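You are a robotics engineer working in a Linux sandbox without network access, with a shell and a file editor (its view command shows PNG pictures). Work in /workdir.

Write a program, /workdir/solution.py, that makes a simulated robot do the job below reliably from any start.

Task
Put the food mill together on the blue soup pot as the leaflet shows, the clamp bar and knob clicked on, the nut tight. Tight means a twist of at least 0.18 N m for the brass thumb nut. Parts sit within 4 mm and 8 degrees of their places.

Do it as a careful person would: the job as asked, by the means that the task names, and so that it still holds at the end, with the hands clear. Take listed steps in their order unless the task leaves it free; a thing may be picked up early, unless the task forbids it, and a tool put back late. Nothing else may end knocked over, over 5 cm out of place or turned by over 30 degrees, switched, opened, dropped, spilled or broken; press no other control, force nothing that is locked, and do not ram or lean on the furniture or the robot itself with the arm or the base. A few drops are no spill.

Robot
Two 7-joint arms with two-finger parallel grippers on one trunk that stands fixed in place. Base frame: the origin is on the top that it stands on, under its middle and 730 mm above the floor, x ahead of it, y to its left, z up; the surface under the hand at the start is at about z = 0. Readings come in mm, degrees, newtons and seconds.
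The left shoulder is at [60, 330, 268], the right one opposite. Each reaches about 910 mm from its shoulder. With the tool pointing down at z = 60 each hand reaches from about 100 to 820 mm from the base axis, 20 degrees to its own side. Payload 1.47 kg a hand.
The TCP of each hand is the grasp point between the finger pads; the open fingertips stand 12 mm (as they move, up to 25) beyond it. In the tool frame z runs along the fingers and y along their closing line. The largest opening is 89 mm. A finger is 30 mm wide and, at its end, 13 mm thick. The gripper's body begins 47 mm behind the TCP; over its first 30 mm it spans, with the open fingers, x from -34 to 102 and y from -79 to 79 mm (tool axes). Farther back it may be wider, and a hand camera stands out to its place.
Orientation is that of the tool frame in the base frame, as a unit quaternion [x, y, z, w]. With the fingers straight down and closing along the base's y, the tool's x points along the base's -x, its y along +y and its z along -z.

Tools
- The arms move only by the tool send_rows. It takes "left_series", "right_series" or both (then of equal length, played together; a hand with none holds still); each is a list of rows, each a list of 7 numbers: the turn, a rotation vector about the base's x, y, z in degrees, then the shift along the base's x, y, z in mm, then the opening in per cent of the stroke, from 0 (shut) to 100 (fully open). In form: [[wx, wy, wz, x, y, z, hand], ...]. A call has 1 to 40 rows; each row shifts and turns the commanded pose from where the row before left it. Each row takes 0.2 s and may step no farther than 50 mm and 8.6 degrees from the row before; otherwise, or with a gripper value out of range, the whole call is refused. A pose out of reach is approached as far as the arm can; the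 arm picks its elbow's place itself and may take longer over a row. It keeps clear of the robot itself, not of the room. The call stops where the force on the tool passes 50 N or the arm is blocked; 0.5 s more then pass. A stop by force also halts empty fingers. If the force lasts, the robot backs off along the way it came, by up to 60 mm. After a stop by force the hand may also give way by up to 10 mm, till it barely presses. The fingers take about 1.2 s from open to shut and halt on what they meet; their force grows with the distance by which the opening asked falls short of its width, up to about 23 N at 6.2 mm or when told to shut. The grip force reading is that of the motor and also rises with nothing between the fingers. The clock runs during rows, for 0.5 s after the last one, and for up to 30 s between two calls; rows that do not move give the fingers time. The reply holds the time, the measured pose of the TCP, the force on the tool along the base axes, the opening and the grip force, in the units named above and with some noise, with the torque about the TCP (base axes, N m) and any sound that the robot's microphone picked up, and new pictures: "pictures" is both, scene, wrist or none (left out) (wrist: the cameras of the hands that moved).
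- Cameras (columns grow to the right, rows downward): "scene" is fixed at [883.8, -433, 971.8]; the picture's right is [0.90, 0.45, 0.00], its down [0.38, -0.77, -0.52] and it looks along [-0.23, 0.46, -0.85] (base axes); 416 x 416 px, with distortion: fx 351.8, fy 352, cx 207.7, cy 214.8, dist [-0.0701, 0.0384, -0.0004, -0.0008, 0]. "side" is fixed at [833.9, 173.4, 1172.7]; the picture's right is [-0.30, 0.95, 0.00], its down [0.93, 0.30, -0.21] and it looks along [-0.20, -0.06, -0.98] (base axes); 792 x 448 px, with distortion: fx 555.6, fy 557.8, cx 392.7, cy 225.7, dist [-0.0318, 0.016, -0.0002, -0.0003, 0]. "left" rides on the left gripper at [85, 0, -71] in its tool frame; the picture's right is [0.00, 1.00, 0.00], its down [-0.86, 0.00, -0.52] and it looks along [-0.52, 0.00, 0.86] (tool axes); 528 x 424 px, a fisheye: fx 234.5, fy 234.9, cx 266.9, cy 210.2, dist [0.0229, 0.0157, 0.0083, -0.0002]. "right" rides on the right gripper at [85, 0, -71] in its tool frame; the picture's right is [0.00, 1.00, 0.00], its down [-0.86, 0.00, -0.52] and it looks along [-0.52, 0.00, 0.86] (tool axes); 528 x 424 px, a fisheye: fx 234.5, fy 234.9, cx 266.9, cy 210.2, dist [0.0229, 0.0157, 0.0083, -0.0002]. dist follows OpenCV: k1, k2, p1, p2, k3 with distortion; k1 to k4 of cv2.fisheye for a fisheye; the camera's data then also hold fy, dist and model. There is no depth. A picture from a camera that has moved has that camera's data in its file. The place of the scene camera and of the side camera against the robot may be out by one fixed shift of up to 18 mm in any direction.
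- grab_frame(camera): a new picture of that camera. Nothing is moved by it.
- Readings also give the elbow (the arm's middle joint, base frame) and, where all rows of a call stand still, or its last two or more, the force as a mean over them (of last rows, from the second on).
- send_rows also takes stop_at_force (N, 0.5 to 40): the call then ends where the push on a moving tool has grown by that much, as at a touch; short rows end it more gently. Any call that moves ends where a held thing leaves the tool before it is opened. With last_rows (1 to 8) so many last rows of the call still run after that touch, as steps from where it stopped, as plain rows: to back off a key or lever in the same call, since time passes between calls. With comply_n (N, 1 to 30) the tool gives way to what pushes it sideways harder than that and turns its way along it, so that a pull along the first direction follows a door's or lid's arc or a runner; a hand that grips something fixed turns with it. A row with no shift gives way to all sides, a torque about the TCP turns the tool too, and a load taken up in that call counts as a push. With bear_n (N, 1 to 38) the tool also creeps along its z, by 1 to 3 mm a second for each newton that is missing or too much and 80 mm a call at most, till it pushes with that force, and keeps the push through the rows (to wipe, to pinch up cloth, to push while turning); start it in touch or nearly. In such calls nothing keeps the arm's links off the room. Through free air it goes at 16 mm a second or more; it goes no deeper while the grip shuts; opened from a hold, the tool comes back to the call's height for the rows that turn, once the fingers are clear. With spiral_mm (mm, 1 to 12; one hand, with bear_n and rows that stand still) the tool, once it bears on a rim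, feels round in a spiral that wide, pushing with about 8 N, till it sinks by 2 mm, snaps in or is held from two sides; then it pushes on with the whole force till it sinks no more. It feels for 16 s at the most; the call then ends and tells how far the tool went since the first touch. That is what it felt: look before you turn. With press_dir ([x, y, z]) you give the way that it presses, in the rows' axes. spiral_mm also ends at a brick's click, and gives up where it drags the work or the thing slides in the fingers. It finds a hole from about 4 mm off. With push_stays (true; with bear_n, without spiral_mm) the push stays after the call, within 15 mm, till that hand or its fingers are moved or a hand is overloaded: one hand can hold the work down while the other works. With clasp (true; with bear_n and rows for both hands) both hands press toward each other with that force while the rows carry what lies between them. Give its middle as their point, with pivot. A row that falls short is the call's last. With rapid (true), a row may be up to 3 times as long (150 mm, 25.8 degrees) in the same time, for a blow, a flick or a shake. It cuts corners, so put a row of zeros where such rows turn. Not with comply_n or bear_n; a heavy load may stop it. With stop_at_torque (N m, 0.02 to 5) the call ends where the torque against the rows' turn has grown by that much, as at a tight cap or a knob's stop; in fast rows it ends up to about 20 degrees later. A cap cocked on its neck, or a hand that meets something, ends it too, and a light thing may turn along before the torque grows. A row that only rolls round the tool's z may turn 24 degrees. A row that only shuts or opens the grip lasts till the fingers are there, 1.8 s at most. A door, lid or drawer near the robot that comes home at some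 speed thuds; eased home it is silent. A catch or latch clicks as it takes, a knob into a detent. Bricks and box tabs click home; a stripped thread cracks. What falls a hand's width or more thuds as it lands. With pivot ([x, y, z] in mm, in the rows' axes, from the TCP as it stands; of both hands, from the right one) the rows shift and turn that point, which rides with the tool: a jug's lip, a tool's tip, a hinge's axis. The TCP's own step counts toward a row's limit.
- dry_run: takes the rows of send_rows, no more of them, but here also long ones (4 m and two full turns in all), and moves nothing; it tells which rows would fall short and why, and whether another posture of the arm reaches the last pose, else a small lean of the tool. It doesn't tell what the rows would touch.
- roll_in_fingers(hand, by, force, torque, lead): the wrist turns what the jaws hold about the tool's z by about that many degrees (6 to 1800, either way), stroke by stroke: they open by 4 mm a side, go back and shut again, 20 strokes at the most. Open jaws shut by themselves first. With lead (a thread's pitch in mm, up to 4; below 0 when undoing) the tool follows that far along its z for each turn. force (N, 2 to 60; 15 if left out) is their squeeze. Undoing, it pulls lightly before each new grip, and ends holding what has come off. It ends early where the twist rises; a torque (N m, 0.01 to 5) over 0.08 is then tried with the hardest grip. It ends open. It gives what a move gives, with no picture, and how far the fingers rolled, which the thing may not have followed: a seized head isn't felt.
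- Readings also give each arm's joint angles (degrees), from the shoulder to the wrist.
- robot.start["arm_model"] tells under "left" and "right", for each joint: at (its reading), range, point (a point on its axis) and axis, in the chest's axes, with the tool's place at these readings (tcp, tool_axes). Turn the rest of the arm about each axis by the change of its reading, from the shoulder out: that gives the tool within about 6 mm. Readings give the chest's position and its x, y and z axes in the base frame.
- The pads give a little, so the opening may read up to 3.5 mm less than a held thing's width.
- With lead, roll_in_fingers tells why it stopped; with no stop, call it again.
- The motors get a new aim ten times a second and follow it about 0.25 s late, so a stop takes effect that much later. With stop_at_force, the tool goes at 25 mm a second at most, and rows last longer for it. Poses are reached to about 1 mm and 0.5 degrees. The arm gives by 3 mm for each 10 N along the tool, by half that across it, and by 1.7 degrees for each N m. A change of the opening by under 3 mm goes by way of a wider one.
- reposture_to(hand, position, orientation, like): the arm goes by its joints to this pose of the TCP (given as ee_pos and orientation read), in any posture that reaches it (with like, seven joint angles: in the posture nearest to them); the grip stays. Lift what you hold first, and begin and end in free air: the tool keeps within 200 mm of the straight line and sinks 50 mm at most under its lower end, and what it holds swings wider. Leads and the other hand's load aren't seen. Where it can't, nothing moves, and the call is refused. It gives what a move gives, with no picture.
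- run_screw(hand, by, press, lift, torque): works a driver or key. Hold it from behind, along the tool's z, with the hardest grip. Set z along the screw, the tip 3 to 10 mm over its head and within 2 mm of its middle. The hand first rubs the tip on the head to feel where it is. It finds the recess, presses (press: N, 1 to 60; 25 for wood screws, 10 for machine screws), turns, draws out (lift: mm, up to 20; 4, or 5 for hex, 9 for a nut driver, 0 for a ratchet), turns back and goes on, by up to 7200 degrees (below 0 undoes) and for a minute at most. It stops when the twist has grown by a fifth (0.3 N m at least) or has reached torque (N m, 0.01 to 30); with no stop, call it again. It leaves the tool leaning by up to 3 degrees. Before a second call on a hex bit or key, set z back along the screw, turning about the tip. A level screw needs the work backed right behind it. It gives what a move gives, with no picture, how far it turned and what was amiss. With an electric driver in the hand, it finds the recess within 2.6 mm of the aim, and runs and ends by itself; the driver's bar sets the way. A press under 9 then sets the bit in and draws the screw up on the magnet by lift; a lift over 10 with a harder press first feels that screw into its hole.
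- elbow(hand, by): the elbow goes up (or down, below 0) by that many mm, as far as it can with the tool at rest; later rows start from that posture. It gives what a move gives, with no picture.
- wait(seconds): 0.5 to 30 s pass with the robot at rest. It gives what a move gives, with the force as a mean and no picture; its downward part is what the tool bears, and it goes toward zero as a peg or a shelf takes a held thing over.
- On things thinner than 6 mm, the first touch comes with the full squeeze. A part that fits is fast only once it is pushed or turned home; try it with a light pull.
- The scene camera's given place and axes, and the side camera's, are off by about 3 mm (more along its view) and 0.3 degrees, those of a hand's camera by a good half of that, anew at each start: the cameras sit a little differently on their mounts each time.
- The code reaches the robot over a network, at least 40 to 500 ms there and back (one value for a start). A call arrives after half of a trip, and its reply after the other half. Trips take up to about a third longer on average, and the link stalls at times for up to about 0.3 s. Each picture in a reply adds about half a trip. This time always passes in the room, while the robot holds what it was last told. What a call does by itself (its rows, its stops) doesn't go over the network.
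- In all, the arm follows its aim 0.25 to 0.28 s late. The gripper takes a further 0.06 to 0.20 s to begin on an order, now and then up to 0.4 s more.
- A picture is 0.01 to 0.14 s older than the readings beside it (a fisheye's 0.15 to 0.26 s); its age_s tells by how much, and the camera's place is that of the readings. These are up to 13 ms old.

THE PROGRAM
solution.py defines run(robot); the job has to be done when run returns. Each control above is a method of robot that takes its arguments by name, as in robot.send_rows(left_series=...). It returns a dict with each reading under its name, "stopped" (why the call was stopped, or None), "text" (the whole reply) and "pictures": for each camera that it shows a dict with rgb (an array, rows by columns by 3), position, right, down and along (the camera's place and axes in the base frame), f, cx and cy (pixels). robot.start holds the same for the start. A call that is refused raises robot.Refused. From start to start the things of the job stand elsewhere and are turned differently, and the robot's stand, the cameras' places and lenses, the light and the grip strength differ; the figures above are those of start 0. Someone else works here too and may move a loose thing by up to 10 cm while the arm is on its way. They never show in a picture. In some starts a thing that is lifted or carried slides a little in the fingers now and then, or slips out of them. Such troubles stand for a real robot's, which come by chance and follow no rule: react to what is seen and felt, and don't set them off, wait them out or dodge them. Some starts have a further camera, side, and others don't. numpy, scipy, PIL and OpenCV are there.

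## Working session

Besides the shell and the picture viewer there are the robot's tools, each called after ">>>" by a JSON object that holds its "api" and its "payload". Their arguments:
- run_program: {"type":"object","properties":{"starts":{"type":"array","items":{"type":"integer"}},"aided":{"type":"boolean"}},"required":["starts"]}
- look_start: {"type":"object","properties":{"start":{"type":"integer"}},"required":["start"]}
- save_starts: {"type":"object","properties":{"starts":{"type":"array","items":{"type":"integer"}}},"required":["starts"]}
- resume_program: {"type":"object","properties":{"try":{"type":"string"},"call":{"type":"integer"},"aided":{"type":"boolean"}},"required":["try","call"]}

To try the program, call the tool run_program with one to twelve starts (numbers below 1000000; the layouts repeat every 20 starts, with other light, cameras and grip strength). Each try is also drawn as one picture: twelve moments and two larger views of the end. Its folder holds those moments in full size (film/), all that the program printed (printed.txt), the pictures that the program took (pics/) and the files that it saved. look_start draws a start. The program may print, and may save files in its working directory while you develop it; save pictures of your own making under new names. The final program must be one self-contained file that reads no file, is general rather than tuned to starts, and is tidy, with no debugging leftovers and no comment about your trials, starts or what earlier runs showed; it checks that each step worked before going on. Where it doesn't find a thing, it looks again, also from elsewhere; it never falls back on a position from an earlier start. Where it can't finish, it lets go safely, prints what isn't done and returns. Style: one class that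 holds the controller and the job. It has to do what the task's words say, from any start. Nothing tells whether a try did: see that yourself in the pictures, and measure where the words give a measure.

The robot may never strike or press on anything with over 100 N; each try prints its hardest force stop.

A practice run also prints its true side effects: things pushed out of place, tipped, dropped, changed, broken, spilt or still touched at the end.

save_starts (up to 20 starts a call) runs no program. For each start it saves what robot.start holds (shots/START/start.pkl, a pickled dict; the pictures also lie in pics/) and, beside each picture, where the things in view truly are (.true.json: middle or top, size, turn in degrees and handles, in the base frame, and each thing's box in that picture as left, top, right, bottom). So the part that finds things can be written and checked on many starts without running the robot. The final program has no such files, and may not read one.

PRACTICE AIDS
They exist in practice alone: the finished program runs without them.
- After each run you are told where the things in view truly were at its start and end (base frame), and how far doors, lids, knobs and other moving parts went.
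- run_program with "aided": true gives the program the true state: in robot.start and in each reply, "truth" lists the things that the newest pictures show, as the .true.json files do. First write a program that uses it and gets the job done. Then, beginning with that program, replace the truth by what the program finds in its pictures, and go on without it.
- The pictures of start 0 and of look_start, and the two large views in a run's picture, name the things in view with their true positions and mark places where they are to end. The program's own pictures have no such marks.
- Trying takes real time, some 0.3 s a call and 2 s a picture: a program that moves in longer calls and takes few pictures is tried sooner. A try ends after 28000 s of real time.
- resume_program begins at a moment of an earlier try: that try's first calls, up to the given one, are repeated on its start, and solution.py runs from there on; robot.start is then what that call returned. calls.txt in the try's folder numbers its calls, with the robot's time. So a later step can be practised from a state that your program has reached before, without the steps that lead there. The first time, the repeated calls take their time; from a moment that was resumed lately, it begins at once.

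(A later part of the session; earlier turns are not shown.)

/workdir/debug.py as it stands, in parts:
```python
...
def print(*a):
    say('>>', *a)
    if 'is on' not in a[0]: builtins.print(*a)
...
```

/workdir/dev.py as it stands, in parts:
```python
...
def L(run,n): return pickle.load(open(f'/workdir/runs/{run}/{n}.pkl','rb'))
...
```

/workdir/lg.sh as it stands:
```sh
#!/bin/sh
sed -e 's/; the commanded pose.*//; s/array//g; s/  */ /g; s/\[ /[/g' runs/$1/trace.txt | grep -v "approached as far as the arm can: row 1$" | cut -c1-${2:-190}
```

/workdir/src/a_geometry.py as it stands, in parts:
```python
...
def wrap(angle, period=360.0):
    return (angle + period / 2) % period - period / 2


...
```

```bash
cd /workdir && cat > t38.py <<'E'
from dev import *
for run in sys.argv[1:]:
    D=L(run,'log'); out=[]; last=None
    for l in D['looks']:
        t=l['truth']
        if 'nut' in l['built'] and t['nut']['centre'][2]<189:
            r=(t['paddle']['yaw'],t['nut']['yaw'])
            if r!=last: out.append(f"#{l['call']} p{r[0]:.0f} n-p{wrap(r[1]-r[0]):+.0f}")
            last=r
    print(run,' | '.join(out))
E
python3 t38.py 022_start2 022_start6 022_start7 022_start19 023_start1{1,2,3,4,5,7}; sed -n 410,424p runs/023_start12/calls.txt;  ./lg.sh 023_start16 170 | sed -n '/The crank is on/,$p'
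```

```text
022_start2 #354 p101 n-p-177 | #369 p96 n-p+148 | #383 p91 n-p+147 | #398 p92 n-p+146 | #450 p101 n-p+147
022_start6 #321 p117 n-p-25 | #325 p116 n-p-24 | #335 p110 n-p-56 | #349 p106 n-p-59 | #353 p106 n-p-58 | #398 p106 n-p-59 | #406 p107 n-p-59 | #438 p111 n-p-58
022_start7 #360 p-65 n-p-70 | #374 p-67 n-p-139 | #389 p-72 n-p-138 | #454 p-65 n-p-138
022_start19 #317 p102 n-p-14 | #331 p99 n-p-37 | #345 p96 n-p-39 | #418 p105 n-p-39
023_start11 #401 p-115 n-p+74 | #415 p-118 n-p+73 | #419 p-117 n-p+73 | #492 p-111 n-p+73
023_start12 #324 p-110 n-p+61 | #340 p-113 n-p+46 | #355 p-115 n-p+47 | #394 p-115 n-p+46 | #429 p-113 n-p+46 | #492 p-114 n-p+47
023_start13 #319 p-80 n-p+157 | #340 p-81 n-p+160 | #360 p-79 n-p+160 | #412 p-75 n-p+160
023_start14 #311 p-76 n-p+160 | #326 p-79 n-p+99 | #330 p-78 n-p+98 | #340 p-79 n-p+99 | #415 p-74 n-p+99
023_start15 #307 p57 n-p-126 | #321 p56 n-p-145 | #335 p55 n-p-145 | #406 p64 n-p-146 | #430 p64 n-p-145
023_start17 #313 p69 n-p+176 | #317 p69 n-p+175 | #327 p59 n-p+167 | #331 p60 n-p+166 | #341 p58 n-p+166 | #354 p59 n-p+165 | #417 p66 n-p+166
410 1053.8 s send_rows
411 1057.3 s send_rows
412 1059.3 s send_rows
413 1061.9 s send_rows
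414 1063.5 s send_rows
415 1065.5 s send_rows
416 1068.5 s send_rows
417 1069.7 s send_rows
418 1071.2 s send_rows
419 1073.2 s send_rows
420 1076.2 s send_rows
421 1078.2 s send_rows
422 1080.2 s send_rows
423 1081.7 s reposture_to
424 1083.7 s send_rows
471s #219 >> The crank is on.
484s #225 search nut 0.59 [364.5 139.8 -2.2] y-0.1 t0.0 [err [-1.5 -0.2 -2.4] y-140 t0]
484s #225 APPROACH nut right final=True cost 7.8 w26.6 gap 42.6 grip [-0. 0. 26.4] pitch 0 goalyaw -105 j [58 24 -1 104 0 52 44]
495s #229 MOVED nut [366.0, 140.0, 8.0] [411.0, 97.0, 8.0] 0
502s #233 pick_up False gap 42.7
517s #239 search nut 0.63 [411.9 94.7 -2.8] y0.0 t0.0 [err [0.9 -2.3 -3. ] y-145 t0]
571s #250 survey (0,)
571s #250 track True [0.47] [0. 0. 0.] [err [-0.2 -0.6 -0.8] y-94 t0]
571s #250 search knob 0.45 [543. -451.3 -2. ] y0.1 t4.6 [err [-0.1 -1.8 -2.1] y-141 t0]
571s #250 search nut 0.71 [412.2 97.3 12.5] y88.7 t27.3 [err [1.9 3.8 11.4] y-145 t0]
616s #259 search nut 0.69 [412.1 96.6 6. ] y0.0 t0.0 [err [1.2 -0.4 5.8] y-145 t0]
665s #269 survey (0,)
665s #269 track True [0.33] [0. 0. 0.] [err [-0.2 -0.6 -0.8] y-94 t0]
665s #269 search knob 0.45 [542.6 -451.6 -1.6] y0.1 t5.0 [err [-0.4 -2. -1.7] y-141 t0]
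665s #269 search nut 0.58 [415.4 98.3 12.2] y131.8 t27.1 [err [3. 4.6 11.2] y-145 t0]
708s #276 search nut 0.67 [411.9 94.1 -2.2] y0.0 t0.0 [err [0.9 -2.9 -2.4] y-145 t0]
708s #276 >> Stopped: there is no way to grasp the nut. Not done: putting the nut on, putting the knob on, tightening the nut, setting the mill true.
748s #281 steer right 2 [37. -26. -20. 125. -14. 79. -73.] -> [21. -24. -7. 125. -8. 78. -78.]
750s #282 END ['pot', 'hopper', 'disc', 'paddle', 'spring', 'bar', 'crank'] cpu 372 elbow-wall 289 j1 -8.8 steps 15
```

View /workdir/runs/023_start16/film.png

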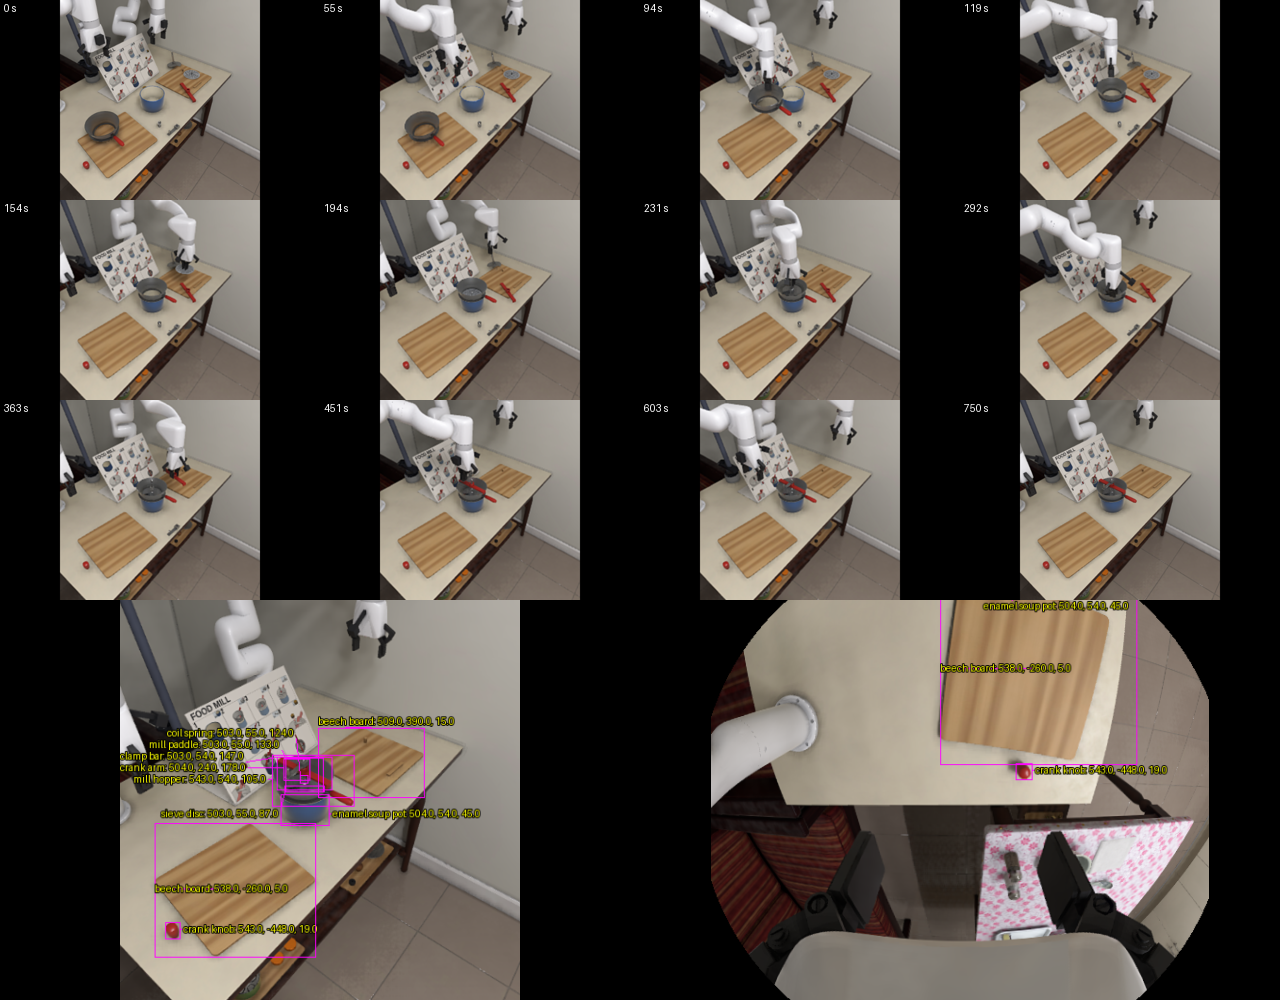

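```bash
cd /workdir && ls && wc -l src/* && cat src/e_job.py
```

```text
cal.pkl
cal2.pkl
cal3.pkl
cam.py
debug.py
dev.py
e1.py
e10.py
e11.py
e2.py
e3.py
e4.py
e5.py
e6.py
e7.py
e8.py
e9.py
ed.py
ev.sh
exp.py
exp1.py
exp2.py
exp3.py
exp4.py
exp5.py
exp6.py
exp7.py
lg.sh
lib0.py
lib1.py
mk.sh
old
pics
runs
sheet.py
shots
solution.py
src
start0
t1.py
t10.py
t11.py
t12.py
t13.py
t14.py
t15.py
t16.py
t17.py
t18.py
t19.py
t2.py
t20.py
t21.py
t22.py
t23.py
t24.py
t25.py
t26.py
t27.py
t28.py
t29.py
t3.py
t30.py
t31.py
t32.py
t33.py
t34.py
t35.py
t36.py
t37.py
t38.py
t4.py
t5.py
t6.py
t7.py
t8.py
t9.py
trace.txt
v
worlds
  246 src/a_geometry.py
   88 src/b_models.py
  277 src/c_vision.py
  326 src/d_planning.py
  848 src/e_job.py
 1785 total


# ------------------------------------------------------------------------------------------ job

FLAT, FREE, STANDING = (8, 8, 0.01, 0.01, 0.01, 3), (6, 6, 6, 12, 12, 12), (2, 2, 2, 0.01, 0.01, 3)
FAINT, GLIMPSED, SEEN = 0.18, 0.25, 0.35
SURVEY = (((570, 130), (470, -400)), ((470, 290), (570, -230)), ((570, 450), (470, -60)))
CLICKING = ("bar", "knob")
BAR_SEAT, NUT_SEAT = shift(z=60.2), shift(z=14.2)
LEEWAY = {"hopper": 9, "bar": 5, "knob": 5, "spring": 33}
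TWIST, THREAD, STROKE, NUT_DOWN = 0.27, 1.0, 165, 181.5
POT_PLAY, SHAFT_PLAY, CRANK_LEAD = 4.5, 1.5, 3


class FoodMillJob:
    """Drives the two arms and builds the mill. A step that can't be done raises RuntimeError."""

    def __init__(self, robot):
        self.robot, self.reading = robot, robot.start
        self.arms = {hand: arm_of(robot.start, hand) for hand in HANDS}
        self.aims = {hand: self.tool(hand) for hand in HANDS}
        self.opening = dict.fromkeys(HANDS, 100.0)
        self.sounds = []
        self.mounts, self.chromas = {}, {}
        self.counter, self.wall, self.fixtures = None, math.inf, []
        self.poses, self.false_sightings, self.failed_grasps = {}, [], []
        self.hopper_costs = []
        self.load, self.crank_holder = None, None
        self.built, self.nut_tight = [], False

    # ---- the arms

    def tool(self, hand):
        pose = shift(*self.reading[f"{hand}_ee_pos"])
        pose[:3, :3] = Rotation.from_quat(self.reading[f"{hand}_orientation"]).as_matrix()
        return pose

    def gap(self, hand):
        return self.reading[f"{hand}_finger_gap"]

    def joints(self, hand):
        return np.array(self.reading[f"{hand}_joint angles"])

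    def bones(self, hand):
        return skeleton(self.arms[hand], self.joints(hand)).bones

    def reach(self, hand, point):
        return math.dist(self.arms[hand].shoulder[:2], point[:2])

    def note(self, reply):
        """Keep a reply's readings and sounds; tells whether the call ran to its end."""
        self.reading = reply
        self.sounds += re.findall(r"heard: (.*)", reply["text"])
        return not reply["stopped"]

    def follow(self, paths, step=20, **options):
        """Move hands through their lists of poses; tells whether they got to the end.

        The joints stop a little off their aim at random, so only half of a small miss is made good by the next move.
        """
        series = {hand: rows_through([self.aims[hand], *poses], step) for hand, poses in paths.items()}
        count = max(1, *map(len, series.values()))
        series = {f"{hand}_series": [[*row, self.opening[hand]] for row in rows + [[0] * 6] * (count - len(rows))]
                  for hand, rows in series.items()}
        done = all(self.note(self.robot.send_rows(**{key: rows[i:i + 40] for key, rows in series.items()}, **options))
                   for i in range(0, count, 40))
        for hand, poses in paths.items():
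            tool = self.tool(hand)
            if not done or apart(tool, [self.aims[hand], *poses][-1]) > 3.5:
                self.aims[hand] = tool
            elif poses:
                self.aims[hand] = midway(poses[-1], tool)
        return done

    def move(self, hand, pose, step=20, **options):
        return self.follow({hand: [pose]}, step, **options)

    def set_gap(self, hand, gap):
        self.opening[hand] = float(min(100, gap / 0.89))
        self.follow({hand: []})

    def steer_elbow(self, hand, poses):
        """With the tool at rest, swing an elbow to where the arm gets through the coming poses clear of everything."""
        aim = self.aims[hand]
        steps = elbow_swing(self.arms[hand], self.joints(hand), [aim, *poses], self.heights(), self.bones(OTHER[hand]))
        with contextlib.suppress(self.robot.Refused):
            for angles in steps:
                done = self.note(self.robot.reposture_to(hand=hand, position=aim[:3, 3].tolist(), like=angles.tolist(),
                                                         orientation=Rotation.from_matrix(aim[:3, :3]).as_quat().tolist()))
                self.aims[hand] = self.tool(hand)
                if not done:
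                    return

    def outline(self, hand):
        """Points of the gripper and its load in the tool's frame."""
        gap = 2 * round(max(self.gap(hand), self.opening[hand] * 0.89) / 2)
        points = [gripper(gap, gap).skin]
        if self.load and self.load.hand == hand:
            points.append(carry(inverse(self.load.grip), thinned(MODELS[self.load.name].skin, 600)))
        return np.vstack(points)

    def travel(self, hand, goal, raised=False, onward=()):
        """Go to a pose over everything in the way; with raised, end as far above it as that takes.

        The elbow is steered to suit a short advance from there, and the onward poses after that.
        """
        arm, points, step = self.arms[hand], self.outline(hand), 20 if self.load else 32
        heights, onward = widened(self.heights(), 16) + 14, [goal @ shift(z=50), *onward]
        if raised:
            goal = lifted(arm, goal, points, heights)
        if apart(self.tool(hand), goal) > 130:
            heights = np.maximum(heights, terrain(self.things(*self.built)).max() + 14)
            if self.crank_holder:
                holder = np.vstack([self.bones(OTHER[hand]), carry(self.tool(OTHER[hand]), between(Z * -132, Z * -72, 20))])
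                heights = np.maximum(heights, widened(terrain([(SimpleNamespace(skin=holder), shift(z=110))]), 80))
        for _ in range(2):
            poses = route(arm, self.aims[hand], arm.side * self.joints(hand)[6], goal, points, heights, step)
            legs = np.array_split(poses, math.ceil(len(poses) * step / 180))
            for leg in legs:
                self.steer_elbow(hand, [*leg[::-2][::-1], *(onward if leg is legs[-1] else ())])
                before = self.aims[hand]
                if not self.follow({hand: list(leg)}, 1.4 * step):
                    break
            else:
                return
            if self.load and not self.holds():
                return
            self.move(hand, before, 12)
            heights = widened(heights, 10) + 30
        raise RuntimeError(f"the {hand} arm's way is blocked")

    def park(self, hand):
        """Take a hand to its own side of the counter."""
        side = HANDS[hand]
        home = level((420, self.counter[1, 3] + 420 * side, 340), 90 * side) @ DOWN
        if apart(self.tool(hand), home) > 20:
            self.opening[hand] = 100.0
            self.travel(hand, home)

    # ---- the cameras

    def shots(self, hands):
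        self.follow({hand: [] for hand in hands}, pictures="wrist")
        return [(hand, self.reading["pictures"][hand], self.tool(hand), self.gap(hand)) for hand in hands]

    def view_of(self, hand, picture, tool, gap):
        return add_colours(make_view(picture, tool, self.mounts[hand], gap), self.chromas[hand])

    def look(self, hand):
        view = self.view_of(*self.shots([hand])[0])
        if self.crank_holder:
            view.covers.append((gripper(8, 8), self.tool(self.crank_holder)))
        return view

    def look_from(self, hand, *poses):
        """Views from these poses, each swung about the point before the fingers as far as the arm needs."""
        views, arm, heights = [], self.arms[hand], self.heights()
        for pose in poses:
            point = carry(pose, Z * 70)
            swung = {angle: shift(*point) @ turn(unit(np.cross(Z, arm.shoulder - point)) * angle) @ shift(*-point) @ pose
                     for angle in (0, 8, 16, 26, 38, -10, -20, -32)}
            angle = min(swung, key=lambda angle: min(strain(arm, swung[angle], 0, heights), 50) + abs(angle) / 5)
            self.travel(hand, swung[angle], raised=True)
            views.append(self.look(hand))
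        return views

    def calibrate(self, shots):
        for hand in HANDS:
            own = [shot[1:] for shot in shots if shot[0] == hand]
            self.mounts[hand] = find_mount([picture for picture, _, _ in own])
            self.chromas[hand] = counter_chroma([make_view(picture, tool, self.mounts[hand], gap)
                                                 for picture, tool, gap in own])

    def survey(self, nearer=0):
        """Views of the whole counter from both hands, from places that are nearer to the robot by so much."""
        if self.counter is not None:
            for hand in HANDS:
                self.park(hand)
        shots = self.shots(HANDS)
        for places in SURVEY:
            goals = {hand: level((x - nearer, y, 290 + nearer / 3), 90 * side) @ DOWN
                     for (hand, side), (x, y) in zip(HANDS.items(), places)}
            for hand, goal in goals.items():
                self.steer_elbow(hand, [midway(self.aims[hand], goal), goal])
            self.follow({hand: [goal] for hand, goal in goals.items()}, 48)
            shots += self.shots(HANDS)
        if not self.mounts:
            self.calibrate(shots)
        return [self.view_of(*shot) for shot in shots]

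    def over_mill(self, height=235):
        """Views into the mill from three sides."""
        over = carry(self.poses["pot"], Z * height)
        hand = min(HANDS, key=lambda hand: self.reach(hand, over))
        self.park(OTHER[hand])
        self.opening[hand] = 100.0
        return self.look_from(hand, *[level(over, heading(over - self.arms[hand].shoulder) + yaw) @ DOWN @ shift(-25)
                                      for yaw in (75, 180, 285)])

    def beside(self, hand, tool, offset):
        """The tool pose moved along its closing line, to the side that suits the arm."""
        heights = self.heights()

        def cost(share):
            pose = tool @ shift(y=offset * share)
            return (min(strain(self.arms[hand], pose, 0, heights), 50) + apart(pose, self.tool(hand)) / 300
                    - min(headroom(heights, carry(pose, self.outline(hand))), 20) / 10 - 30 * abs(share))
        return tool @ shift(y=offset * min((1, -1, 0.5, -0.5, 0), key=cost))

    # ---- what is where

    def things(self, *without):
        held = self.load.name if self.load else None
        return [(MODELS[name], pose) for name, pose in self.poses.items() if name != held and name not in without]

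    def heights(self, *without):
        return terrain(self.fixtures + self.things(*without), self.wall)

    def on_counter(self, points, margin):
        x, y, _ = carry(inverse(self.counter), points).T
        return (x < -margin) & (abs(y) < 603 - margin)

    def map_counter(self, views):
        """Find the counter, the leaflet and the boards; tells whether all were there."""
        def match(name, window, floor=0):
            model = MODELS[name]
            return refine(model, guesses(model, views, window, floor, self.fixtures[:1], 5), views, FLAT, self.fixtures[:1])

        self.fixtures = []
        counter, score = match("counter", ((420, 640), (-300, 300)))
        if score < GLIMPSED:
            return False
        front, middle = counter[:2, 3]
        for name, window, floor in (("leaflet", ((60, 380), (-400, 450)), 2.3), ("board", ((200, front), (middle, middle + 600)), 0),
                                    ("board", ((200, front), (middle - 600, middle)), 0)):
            pose, score = match(name, window, floor)
            if score < GLIMPSED:
                return False
            self.fixtures.append((MODELS[name], pose))
        ways = [board @ turn(Z * yaw) for _, board in self.fixtures[1:] for yaw in (0, 180)]
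        self.fixtures.append((MODELS["fittings"], refine(MODELS["fittings"], ways, views, (1, 1, 0.1, 0.01, 0.01, 0.1))[0]))
        self.counter, self.wall = counter, middle + 585
        leaflet = carry(self.fixtures[0][1], MODELS["leaflet"].points)
        for arm in self.arms.values():
            arm.ridge = leaflet[leaflet[:, 2] > 190]
        return True

    def search(self, name, views, around=None, floor=4):
        """Look for a thing that lies at a floor's height, near a point or all over the counter; gives its pose and score."""
        model, others = MODELS[name], self.fixtures[:1] + self.things(name)
        front, middle = self.counter[:2, 3]
        window = ((150, front + 20), (middle - 603, middle + 603)) if around is None else [(at - 135, at + 135) for at in around[:2]]
        false = [(model, pose) for other, pose in self.false_sightings if other == name][:-1]
        taken = terrain([(thing, shift(z=20) @ pose) for thing, pose in self.things(name, *self.built) + false])

        def free(points):
            return self.on_counter(points, -5) & (taken[cells(points)] == 0)

        def plausible(pose):
            skin = carry(pose, model.skin)
            on_mill = self.built and np.linalg.norm(skin.mean(axis=0)[:2] - self.poses["pot"][:2, 3]) < 85
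            return free(skin).mean() > 0.55 and -9 < skin[:, 2].min() < (190 if on_mill else 24)

        poses = guesses(model, views, window, floor, others, 10, free) + ([self.poses[name]] if name in self.poses else [])
        if floor > 50:
            poses.append(self.seat(name, self.yaws(name)[0]))
        pose, score = refine(model, poses, views, FREE, others, plausible)
        if score and name == "knob":
            other_way = refine(model, [pose @ END_FOR_END[name]], views, FREE, others, plausible)
            pose, score = other_way if other_way[1] > score else (pose, score)
        if score and name == "spring":
            pose = self.settle_spring(pose if tilt_of(pose) < 90 else pose @ END_FOR_END[name], views, others)
        elif score and tilt_of(pose) < 14:
            upright, upright_score = refine(model, [levelled(pose, model.middle)], views, STANDING, others)
            pose = upright if upright_score > 0.93 * score else pose
        return pose, score

    def settle_spring(self, pose, views, others):
        """The coils mislead a free fit: fit a spring that is near enough to it as standing or lying flat on its floor."""
        model, tilt = MODELS["spring"], 90 * round(tilt_of(pose) / 90)
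        middle = carry(pose, model.middle)
        flat = level(middle, heading(pose[:3, 2])) @ turn(Y * tilt) @ shift(*-model.middle)
        floor = terrain(self.fixtures)[cells(middle[None])][0]
        sink = carry(flat, model.skin)[:, 2].min() - floor + (0.5 if tilt else 0)
< truncated lines 372-615 >
...     self.set_gap(hand, gap)
        self.load = None
        self.move(hand, self.aims[hand] @ shift(z=-50), 12)
        self.opening[hand] = 100.0

    def set_down(self, goal):
        """Lay the load down at a pose."""
        load = self.load
        if self.holds():
            self.travel(load.hand, goal @ load.grip, raised=True)
        if self.holds():
            self.measure_grip(self.look(load.hand))
            self.move(load.hand, shift(z=20) @ goal @ load.grip, 5, stop_at_force=3)
            self.move(load.hand, shift(z=-12) @ goal @ load.grip, 2.5, stop_at_force=3)
        self.release()

    def release(self):
        """Let go of the load and keep where it is, unless it has left the fingers before."""
        load = self.load
        if self.holds():
            self.poses[load.name] = self.held_pose()
        else:
            print(f"The {load.name} slipped out of the fingers.")
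            del self.poses[load.name]
        self.let_go(load.hand, load.width + 12)

    # ---- putting a part on the mill

    def aim(self):
        """Carry the load over its place and look at both; gives the stations on the way down, or None.

        A hand that leans far takes its first look standing upright, as it judges distance badly from the side.
        """
        load, spec = self.load, PARTS[self.load.name]
        drop = (inverse(self.seat(load.name, 0)) @ load.goal)[2, 3] if load.name == "spring" else 0
        for _ in range(3):
            seat = self.seat(load.name, yaw_of(load.goal))
            first = hover = seat @ shift(z=spec.gates[0]) @ load.grip
            if angle_between(hover[:3, 2], -Z) > 40:
                first = placed(swing(hover[:3, 2], -Z) @ hover, hover[:3, 3])
            views = self.look_from(load.hand, self.beside(load.hand, first, min(70, MODELS[load.name].radius + 15)))
            if not self.holds():
                return None
            self.travel(load.hand, hover)
            views.append(self.look(load.hand))
            if not self.measure_grip(views[-1]):
                return None
            for view in views:
                view.covers.append((MODELS[load.name], view.tool @ inverse(load.grip)))
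            if self.track(views) and apart(seat, self.seat(load.name, 0)) < 12:
                break
        else:
            return None
        if spec.base != "pot":
            self.measure(spec.base, views)
        seat = self.nearest_seat(load.name, load.goal)
        stations = [seat @ shift(z=height) for height in spec.gates]
        if load.name == "bar":
            seat = level((self.poses["hopper"] @ BAR_SEAT)[:3, 3], yaw_of(seat))
            stations.append(seat @ shift(z=spec.gates[-1]))
        return stations + [seat @ shift(z=drop)]

    def lower(self, stations):
        """Lower the load through the stations till it touches; where it catches, try again a little to the side."""
        load, offset = self.load, shift()
        for above, below in itertools.pairwise(stations):
            last, misses = below is stations[-1], []
            while True:
                self.move(load.hand, offset @ above @ load.grip, 8)
                self.move(load.hand, offset @ below @ shift(z=-4 * last) @ load.grip, 5 if above is stations[0] else 2.5,
                          stop_at_force=3)
                if not self.holds():
                    return False
                left = (self.held_pose() - below)[:3, 3]
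                if left[2] < (LEEWAY.get(load.name, 2.7) if last else 2.7):
                    break
                misses.append(left[:2])
                if len(misses) == 10 or len(misses) % 4 == 2 and not self.measure_grip(self.look(load.hand)):
                    return False
                offset = shift(*likeliest_offset(misses, self.tool(load.hand)[:3, 1]))
        return True

    def clicked(self, heard):
        """Whether there was a click since so many sounds had been heard."""
        return any(re.search("snap|click", sound) for sound in self.sounds[heard:])

    def fit_on(self):
        """Put the load on the mill; tells whether it went home."""
        hand, clicks, heard = self.load.hand, self.load.name in CLICKING, len(self.sounds)
        for _ in range(3):
            stations = self.aim()
            if not stations:
                return False
            down = self.lower(stations)
            for force in (8, 15, 25) if down and clicks else ():
                if not self.clicked(heard):
                    self.move(hand, shift(z=-10) @ self.tool(hand), 1.5, stop_at_force=force)
            if self.clicked(heard) if clicks else down:
                return True
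            if not self.holds():
                return False
            self.move(hand, placed(self.tool(hand), (stations[0] @ self.load.grip)[:3, 3]), 6)
        return False

    def sits_right(self, name, views):
        """Measure a part that was put on the mill, and tell whether it is in its place."""
        if name != "hopper":
            self.track(views)
        fits = [fit_edges(MODELS[name], start, views, (2, 2, 2, 3, 3, 3), (6, 4, 2, 2), self.things(name))
                for start in (self.nearest_seat(name, self.poses[name]), self.poses[name])]
        self.poses[name], score = max(fits, key=lambda fit: fit[1])
        return score > GLIMPSED and self.in_place(name)

    def attempt(self, name):
        """Pick a part up and put it on the mill, or down for a better grasp; tells whether it is now in its place."""
        if name not in CLICKING and self.in_place(name) and self.sits_right(name, self.over_mill()):
            return True
        plan = self.approach(name)
        if not plan or not self.pick_up(plan):
            return False
        if not plan.final or not self.fit_on():
            self.set_down(plan.pose if plan.final else plan.goal)
            return False
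        self.release()
        tool = self.tool(plan.hand)
        views = self.look_from(plan.hand, tool, self.beside(plan.hand, tool, 60))
        return name in self.poses and (self.sits_right(name, views) or name in CLICKING)

    def shut_in(self, name):
        """Whether a part lies so near the pot that the fingers won't get at it beside the mill."""
        pose, pot, order = squared(name, self.poses[name]), self.poses["pot"], list(PARTS)
        heights = np.maximum(self.heights(*order[:order.index(name) + 1]), terrain([(MILL, pot)]))
        return apart(pose, pot) < 170 and self.best_move(name, pose, [(0, pose)], 40, heights=heights).cost == math.inf

    def make_room(self):
        """Lay aside the parts that the mill would shut in."""
        for name in 2 * list(PARTS)[1:]:
            if name in self.poses and self.shut_in(name):
                with contextlib.suppress(RuntimeError):
                    plan = self.approach(name)
                    if plan and self.pick_up(plan):
                        self.set_down(plan.goal)
                if self.load:
                    self.set_down(self.load.pose)

    def put_on(self, name):
        setbacks = 0
        for _ in range(12):
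            self.find(name)
            try:
                if self.attempt(name):
                    return
            except RuntimeError:
                setbacks += 1
                if setbacks == 3:
                    raise
                if self.load:
                    self.set_down(self.load.pose)
                self.poses.pop(name, None)
        raise RuntimeError(f"the {name} won't go in its place")

    # ---- the nut

    def hold_crank(self, plan):
        """Take the crank's pin in one hand's fingers; tells whether it is held."""
        hand = plan.holder
        self.park(plan.turner)
        self.opening[hand] = 36 / 0.89
        self.travel(hand, plan.hold @ shift(z=-60))
        if self.move(hand, plan.hold @ shift(z=-8), 5, stop_at_force=3) and self.move(hand, plan.hold, 3, stop_at_force=3):
            self.set_gap(hand, 0)
        self.crank_holder = hand
        return 4 < self.gap(hand) < 19

    def free_crank(self):
        hand, self.crank_holder = self.crank_holder, None
        self.let_go(hand, 36)

    def reach_nut(self, hand, grasp, roll=0):
        """Lower the open fingers round the nut, ready for a roll of so many degrees; tells whether they got there."""
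        self.travel(hand, shift(z=45) @ grasp, onward=[grasp @ turn(Z * roll * share) for share in np.linspace(0.2, 1, 5)])
        self.set_gap(hand, 42)
        if self.move(hand, shift(z=6) @ grasp, 5, stop_at_force=3):
            self.move(hand, grasp, 2, stop_at_force=3)
        return apart(self.tool(hand), grasp) < 3

    def turn_nut(self, hand, grasp, by):
        """Roll the nut in the fingers; gives how far they rolled until the twist rose, or None if it didn't."""
        twist = None
        if self.reach_nut(hand, grasp, math.copysign(STROKE, by)):
            self.note(self.robot.roll_in_fingers(hand=hand, by=by, force=15, torque=TWIST, lead=math.copysign(THREAD, by)))
            self.aims[hand] = self.tool(hand)
            twist = self.reading["fingers rolled"] if "twist" in self.reading["text"] else None
        self.let_go(hand, 42)
        return twist

    def screw_down(self, plan):
        """Turn the nut until it is seen to be down and has twice met the twist; tells whether it came to that."""
        hand, twists = plan.turner, [None, None]
        for _ in range(10):
            over = placed(plan.twist, carry(self.poses["nut"], Z * 73))
            self.opening[hand] = 100.0
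            views = self.look_from(hand, over @ turn(Z * 80), over)
            if not self.track(views) or not self.measure("nut", views):
                return False
            self.follow_pot()
            stuck, down = None not in twists[-2:], self.poses["nut"][2, 3] < NUT_DOWN
            if stuck and down and twists[-1] < 60:
                self.nut_tight = True
                self.poses["crank"] = level(self.poses["nut"][:3, 3], yaw_of(self.poses["crank"])) @ inverse(NUT_SEAT)
                self.measure("crank", views)
                return True
            cocked = stuck and not down
            twist = self.turn_nut(hand, placed(plan.twist, carry(self.poses["nut"], Z * 28)), -180 if cocked else 720)
            twists.append(None if cocked else twist)
        return False

    def tighten(self):
        """Turn the nut tight with one hand while the other keeps the crank and its shaft from turning along."""
        wide, failed = widened(terrain(self.fixtures), 30), []
        while len(failed) < 4:
            plan = plan_tightening(self.poses["crank"], self.arms, self.heights(), wide, failed)
            if plan.cost == math.inf:
                break
            tight = self.hold_crank(plan) and self.screw_down(plan)
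            self.free_crank()
            if tight:
                return
            failed.append(plan)
            views = self.over_mill()
            self.track(views)
            for name in ("crank", "nut"):
                self.measure(name, views)
        raise RuntimeError("the nut won't come tight")

    # ---- the whole job

    def inspect(self):
        """Measure the finished mill; gives its way to the pot's middle, and the crank's turn to where the leaflet has it."""
        for height in (255, 285, 315):
            views = self.over_mill(height)
            if self.track(views) and all(self.measure(name, views) for name in ("bar", "crank", "knob")):
                self.follow_pot()
                astray = wrap(yaw_of(self.poses["hopper"]) - 90 + CRANK_LEAD - yaw_of(self.poses["crank"]))
                return (self.poses["pot"] - self.poses["hopper"])[:3, 3] * (1, 1, 0), astray
        raise RuntimeError("the finished mill can't be made out")

    def true_up(self):
        """Take the mill by its tight nut, slide it to the middle of the pot and set the crank square."""
        off, astray = self.inspect()
        for _ in range(4):
            if np.linalg.norm(off) < 1.7 and abs(astray) < 3:
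                break
            over, heights = carry(self.poses["nut"], Z * 28), self.heights()
            hand, grasp = min(((hand, level(over, yaw_of(self.poses["crank"]) + half) @ DOWN) for hand in HANDS for half in (0, 180)),
                              key=lambda way: min(strain(self.arms[way[0]], way[1], 0, heights), 50) + self.reach(way[0], over) / 100)
            self.park(OTHER[hand])
            if self.reach_nut(hand, grasp):
                self.set_gap(hand, 0)
                goal = level((*self.poses["pot"][:2, 3], over[2]), yaw_of(grasp @ DOWN) + astray) @ DOWN
                self.move(hand, shift(*unit(off) * SHAFT_PLAY) @ goal, 2, stop_at_force=12)
                self.move(hand, goal, 2, stop_at_force=12)
                axis = shift(*over)
                for name in ("paddle", "crank", "nut", "knob"):
                    self.poses[name] = axis @ turn(Z * astray) @ inverse(axis) @ self.poses[name]
            self.let_go(hand, 42)
            off, astray = self.inspect()
        bar = inverse(self.poses["hopper"]) @ self.poses["bar"]
        if np.linalg.norm(off) > 3.5 or abs(astray) > 5 or apart(bar, BAR_SEAT) > 3.5 or not self.in_place("knob"):
            raise RuntimeError("the mill doesn't sit true on the pot")

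    def build(self):
        for nearer in (0, 120, -90):
            views = self.survey(nearer)
            if self.map_counter(views):
                break
        else:
            raise RuntimeError("the counter can't be made out")
        self.take_stock(views)
        self.find("pot")
        self.built.append("pot")
        self.make_room()
        for name in PARTS:
            self.put_on(name)
            self.built.append(name)
            self.failed_grasps.clear()
            print(f"The {name} is on.")
            if name == "nut":
                self.tighten()
                print("The nut is tight.")
        self.true_up()

    def finish(self):
        """Put down what is held and take both hands away."""
        regardless = contextlib.suppress(RuntimeError, self.robot.Refused)
        with regardless:
            if self.load:
                self.set_down(self.load.pose)
        with regardless:
            if self.load:
                self.release()
            if self.crank_holder:
                self.free_crank()
        for hand in HANDS:
            with regardless:
                self.park(hand)

    def run(self):
        try:
            self.build()
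            print("The food mill is put together.")
        except (RuntimeError, self.robot.Refused) as error:
            undone = [f"putting the {name} on" for name in PARTS if name not in self.built]
            undone += ["tightening the nut"] * (not self.nut_tight) + ["setting the mill true"]
            print(f"Stopped: {error}. Not done: {', '.join(undone)}.")
        if self.counter is not None:
            self.finish()


def run(robot):
    FoodMillJob(robot).run()
```

```bash
cd /workdir && sed -n 290,545p src/e_job.py
```

```text
    def take_stock(self, views):
        """Find all that isn't built yet on the counter; gives the scores."""
        scores = {}
        for name in ("pot", "hopper", "disc", "paddle", "bar", "knob", "nut", "crank", "spring"):
            if name not in self.built:
                pose, scores[name] = self.search(name, views)
                if scores[name] > GLIMPSED:
                    self.poses[name] = level((*pose[:2, 3], 0)) if name == "pot" else pose
        return scores

    def find(self, name):
        """Look over the counter and into the mill, again and from elsewhere, until a thing is found."""
        for nearer in (0, 120, -90):
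            if name in self.poses:
                return
            views = self.survey(nearer)
            if self.built:
                self.track(views)
            best = max(self.take_stock(views)[name], GLIMPSED)
            if self.built and best < 0.55:
                views += self.over_mill()
                self.track(views)
                for floor in (4, 76, 92, 144):
                    pose, score = self.search(name, views, self.poses["pot"][:3, 3], floor)
                    if score > best:
                        self.poses[name], best = pose, score
        if name not in self.poses:
            raise RuntimeError(f"the {name} is nowhere to be seen")

    def track(self, views):
        """Bring the poses of the mill as built so far up to date; tells whether it was found.

        The hopper hides the pot, which is taken to stay put where the hopper has only slid a little.
        """
        large = [name for name in self.built if name in ("hopper", "bar")] or ["pot"]
        motion, score = fit_together([(MODELS[name], self.poses[name]) for name in large], views,
                                     (4, 4, 0.3, 0.05, 0.05, 3), (10, 5, 3, 2))
        if score < GLIMPSED:
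            model, known = MODELS[large[0]], self.poses[large[0]]
            window = [(at - 135, at + 135) for at in carry(known, model.middle)[:2]]
            pose, score = refine(model, guesses(model, views, window, known[2, 3], (), 5), views, FLAT)
            if score < GLIMPSED:
                return False
            motion = pose @ inverse(known)
        pot = self.poses["pot"]
        for name in self.built:
            self.poses[name] = motion @ self.poses[name]
        if "hopper" in self.built and apart(pot, self.poses["pot"]) < 9:
            self.poses["pot"] = pot
        return True

    def follow_pot(self):
        """A hopper that has slid by more than its play in the pot has dragged the pot along."""
        slid = (self.poses["hopper"] - self.poses["pot"])[:3, 3] * (1, 1, 0)
        self.poses["pot"] = shift(*unit(slid) * max(np.linalg.norm(slid) - POT_PLAY, 0)) @ self.poses["pot"]

    def measure(self, name, views):
        """Measure closely how a part that is built in stands; the crank is of one piece with a tight nut."""
        piece = {name: shift(), "nut": NUT_SEAT} if name == "crank" and self.nut_tight else {name: shift()}
        lean = {"paddle": 0.8, "crank": 0.3 if self.nut_tight else 3, "nut": 2}.get(name, 0.3)
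        spread, fits = (1.5, 1.5, 3 if name == "nut" else 0.7, lean, lean, 3), []
        for yaw in (0, 6, -6) if name in ("paddle", "crank") else (0,):
            start = levelled(self.poses[name], MODELS[name].middle) @ turn(Z * yaw)
            motion, score = fit_together([(MODELS[each], start @ seat) for each, seat in piece.items()], views, spread,
                                         (5, 3, 2, 2), self.things(*piece))
            fits.append((motion @ start, score))
        pose, score = max(fits, key=lambda fit: fit[1])
        if score > GLIMPSED:
            self.poses.update({each: pose @ seat for each, seat in piece.items()})
        return score > GLIMPSED

    def seat(self, name, yaw):
        """Where a part belongs on the mill, turned to a yaw."""
        pose = self.poses[PARTS[name].base] @ PARTS[name].seat
        pose[2, 3] = seat_height(name)
        return pose @ turn(Z * (yaw - yaw_of(pose)))

    def yaws(self, name):
        """The yaws that the leaflet allows a part."""
        if name == "bar":
            return [yaw_of(self.poses["hopper"]) + half for half in (0, 180)]
        if name == "paddle":
            return [yaw_of(self.poses["hopper"]) - 90]
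        return [yaw_of(self.poses["paddle"])] if name == "crank" else AROUND

    def nearest_seat(self, name, pose):
        return self.seat(name, min(self.yaws(name), key=lambda yaw: abs(wrap(yaw - yaw_of(pose)))))

    def in_place(self, name):
        error = inverse(self.nearest_seat(name, self.poses[name])) @ self.poses[name]
        return (apart(error, shift()) < 3.5 and tilt_of(error) < 7
                and (name in ROUND or name == "hopper" or abs(yaw_of(error)) < 7))

    def goals(self, name):
        """The poses in which a part may be let go on the mill, each with a cost.

        The hopper's yaw has to suit the tightening of the nut, and keep its handle away from over the other parts.
        """
        seats = [self.seat(name, yaw) for yaw in self.yaws(name)]
        if name == "spring":
            return [(drop / 8, seat @ shift(z=drop)) for drop in (12, 26, 40) for seat in seats]
        if name != "hopper":
            return [(0, seat) for seat in seats]
        if not self.hopper_costs:
            heights = terrain(self.fixtures, self.wall)
            wide = widened(heights, 30)
            waiting = np.array([carry(pose, model.middle)[:2] for model, pose in self.things("pot", name)]).reshape(-1, 2)
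            for seat in seats:
                handle = carry(seat, MODELS[name].patch)
                cost = 2 * plan_tightening(seat @ shift(z=93.7) @ turn(Z * -90), self.arms, heights, wide).cost
                cost += np.sum(np.maximum(75 - cdist(waiting, handle[:, :2]).min(axis=1), 0) ** 2) / 100
                self.hopper_costs.append(cost if headroom(wide, handle) > 10 else math.inf)
        return list(zip(self.hopper_costs, seats))

    def resting_places(self, name):
        """Flat places in easy reach and away from tall things, where a part may be put down for a new grasp."""
        heights, model = self.heights(name), MODELS[name]
        square = np.ones((2 * int((np.linalg.norm(model.skin[:, :2], axis=1).max() + 25) / CELL) + 1,) * 2, np.uint8)
        high, low = cv2.dilate(heights, square), cv2.erode(heights, square)
        grid = np.stack(np.meshgrid(np.arange(360, 680, 20.0), np.arange(-400, 500, 20.0), 0), axis=-1).reshape(-1, 3)
        grid[:, 2] = high[cells(grid)]
        free = [at for at in grid[(grid[:, 2] < 10) & (grid[:, 2] - low[cells(grid)] < 1)] if self.on_counter(at, 70)]
        room = CELL * cv2.distanceTransform((heights < 50).astype(np.uint8), cv2.DIST_L2, 3)

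        def cost(at):
            return abs(min(self.reach(hand, at) for hand in HANDS) - 470) - 2 * min(room[cells(at[None])][0], 200)

        places = []
        for at in sorted(free, key=cost):
            if len(places) < 4 and all(np.linalg.norm(at - other) > 120 for other in places):
                places.append(at)
        return [[level(at, yaw) for yaw in AROUND[::3]] for at in places]

    # ---- picking a part up

    def best_move(self, name, pose, goals, rise, hands=HANDS, heights=None):
        arms = {hand: (self.arms[hand], self.tool(hand)) for hand in hands}
        heights = self.heights(name) if heights is None else heights
        poses = [pose, pose @ END_FOR_END[name]] if name == "spring" else [pose]
        return min((plan_move(name, squared(name, pose), goals, rise, arms, heights, self.failed_grasps) for pose in poses),
                   key=lambda plan: plan.cost)

    def plan(self, name, hands=HANDS, rough=False):
        """A grasp that takes a part to its place on the mill, or else to where it can be grasped better, or None.

        A part whose turn hasn't come is only laid elsewhere. With rough, only the arms' reach counts.
        """
        due = list(PARTS).index(name) < len(self.built)
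        pose, goals, rise = self.poses[name], self.goals(name) if due else [], PARTS[name].gates[0]
        move_to = functools.partial(self.best_move, name, pose, hands=hands, heights=self.heights(name) - 500 * rough)
        plan = move_to(goals, rise)
        final = plan.cost < math.inf
        if not final and hands is HANDS:
            places = self.resting_places(name)
            plan = move_to([(rank, at) for rank, place in enumerate(places) for at in place], 40)
            lying = shift(z=0.5) @ marks(MODELS[name], squared(name, pose))[0]
            for place in places:
                turns = [at @ lying for at in place]
                if plan.cost == math.inf and move_to([(0, at) for at in turns], 40).cost < math.inf:
                    plan = move_to([(self.best_move(name, at, goals, rise).cost if due else 0, at) for at in turns], 40)
        plan.final = final
        return plan if plan.cost < math.inf else None

    def approach(self, name):
        """Look at a part closely from two places over it; gives the grasp for it as it truly lies, or None."""
        plan = self.plan(name) or self.plan(name, rough=True)
        for _ in range(3):
            if not plan:
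                raise RuntimeError(f"there is no way to grasp the {name}")
            hand, grasp, model = plan.hand, plan.pose @ plan.grip, MODELS[name]
            self.park(OTHER[hand])
            self.opening[hand] = 100.0
            views = self.look_from(hand, self.beside(hand, grasp @ shift(z=-90), 70), grasp @ shift(z=-55))
            expected = carry(self.poses[name], model.middle)
            pose, score = self.search(name, views, expected, max(4, carry(self.poses[name], model.skin)[:, 2].min() - 8))
            moved = np.linalg.norm(carry(pose, model.middle) - expected) if score else math.inf
            if score < (GLIMPSED if moved < 10 else SEEN):
                self.false_sightings.append((name, self.poses.pop(name)))
                return None
            self.poses[name] = grounded(model, pose)
            plan = self.plan(name, [hand]) or self.plan(name)
            if plan and plan.hand == hand and moved < 25:
                return plan
        return None

    def holds(self):
        return abs(self.gap(self.load.hand) - self.load.width) < 4

    def held_pose(self):
        return self.tool(self.load.hand) @ inverse(self.load.grip)

    def measure_grip(self, view):
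        """Find how the load lies in the fingers; tells whether it is there and fit to be placed."""
        load, model = self.load, MODELS[self.load.name]
        expected = view.tool @ inverse(load.grip)
        frame = level(carry(view.tool, (0, 0, 12)), heading(view.tool[:3, 1]) - 90)
        slips, spread, trust = [shift(), shift(z=-5), turn(Y * 8), turn(Y * -8)], (0.8, 0.4, 2.5, 1.5, 3, 3), 0.04
        if load.name == "spring":
            slips, spread, trust = slips[:2], (0.1, 0.4, 0.8, 0.5, 0.3, 3), 0.15
        if load.name == "hopper":
            slips, spread, trust = slips + [turn(X * sag) for sag in (3, -3, 6, -6)], (0.8, 0.8, 1.5, 4, 3, 3), 0.02
        fits = [fit_edges(model, frame @ slip @ inverse(frame) @ expected, [view], spread, (6, 4, 2, 2), frame=frame)
                for slip in slips]
        pose, score = max(fits, key=lambda fit: fit[1] + trust * (fit is fits[0]))
        if score < FAINT or not self.holds():
            return False
        load.grip = inverse(pose) @ view.tool
        return True

    def pick_up(self, plan):
        hand, grasp = plan.hand, plan.pose @ plan.grip
        self.opening[hand] = plan.gap / 0.89
        if askew(self.tool(hand), grasp) > 12 or apart(self.tool(hand), grasp) > 80:
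            self.travel(hand, grasp @ shift(z=-55), raised=True)
        self.set_gap(hand, plan.gap)
        for height, step in ((42, 5), (6, 5), (0, 2)):
            free = self.move(hand, grasp @ shift(z=-height), step, stop_at_force=4)
            if not free:
                break
        if apart(self.tool(hand), grasp) < 4:
            if not free:
                self.move(hand, shift(z=1.5) @ self.tool(hand))
            self.set_gap(hand, 0)
            self.load = plan
            plan.grip = inverse(plan.pose) @ self.tool(hand)
            if self.holds():
                self.move(hand, shift(z=25) @ self.aims[hand], 10)
                if self.measure_grip(self.look(hand)):
                    return True
                if self.holds():
                    self.move(hand, grasp, 3, stop_at_force=3)
        self.failed_grasps.append(grasp)
        self.let_go(hand, plan.gap)
        return False

    def let_go(self, hand, gap):
        """Open the fingers and draw them back."""
        self.set_gap(hand, gap)
        self.load = None
        self.move(hand, self.aims[hand] @ shift(z=-50), 12)
        self.opening[hand] = 100.0

    def set_down(self, goal):
        """Lay the load down at a pose."""
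        load = self.load
        if self.holds():
            self.travel(load.hand, goal @ load.grip, raised=True)
        if self.holds():
            self.measure_grip(self.look(load.hand))
            self.move(load.hand, shift(z=20) @ goal @ load.grip, 5, stop_at_force=3)
            self.move(load.hand, shift(z=-12) @ goal @ load.grip, 2.5, stop_at_force=3)
        self.release()

    def release(self):
        """Let go of the load and keep where it is, unless it has left the fingers before."""
```

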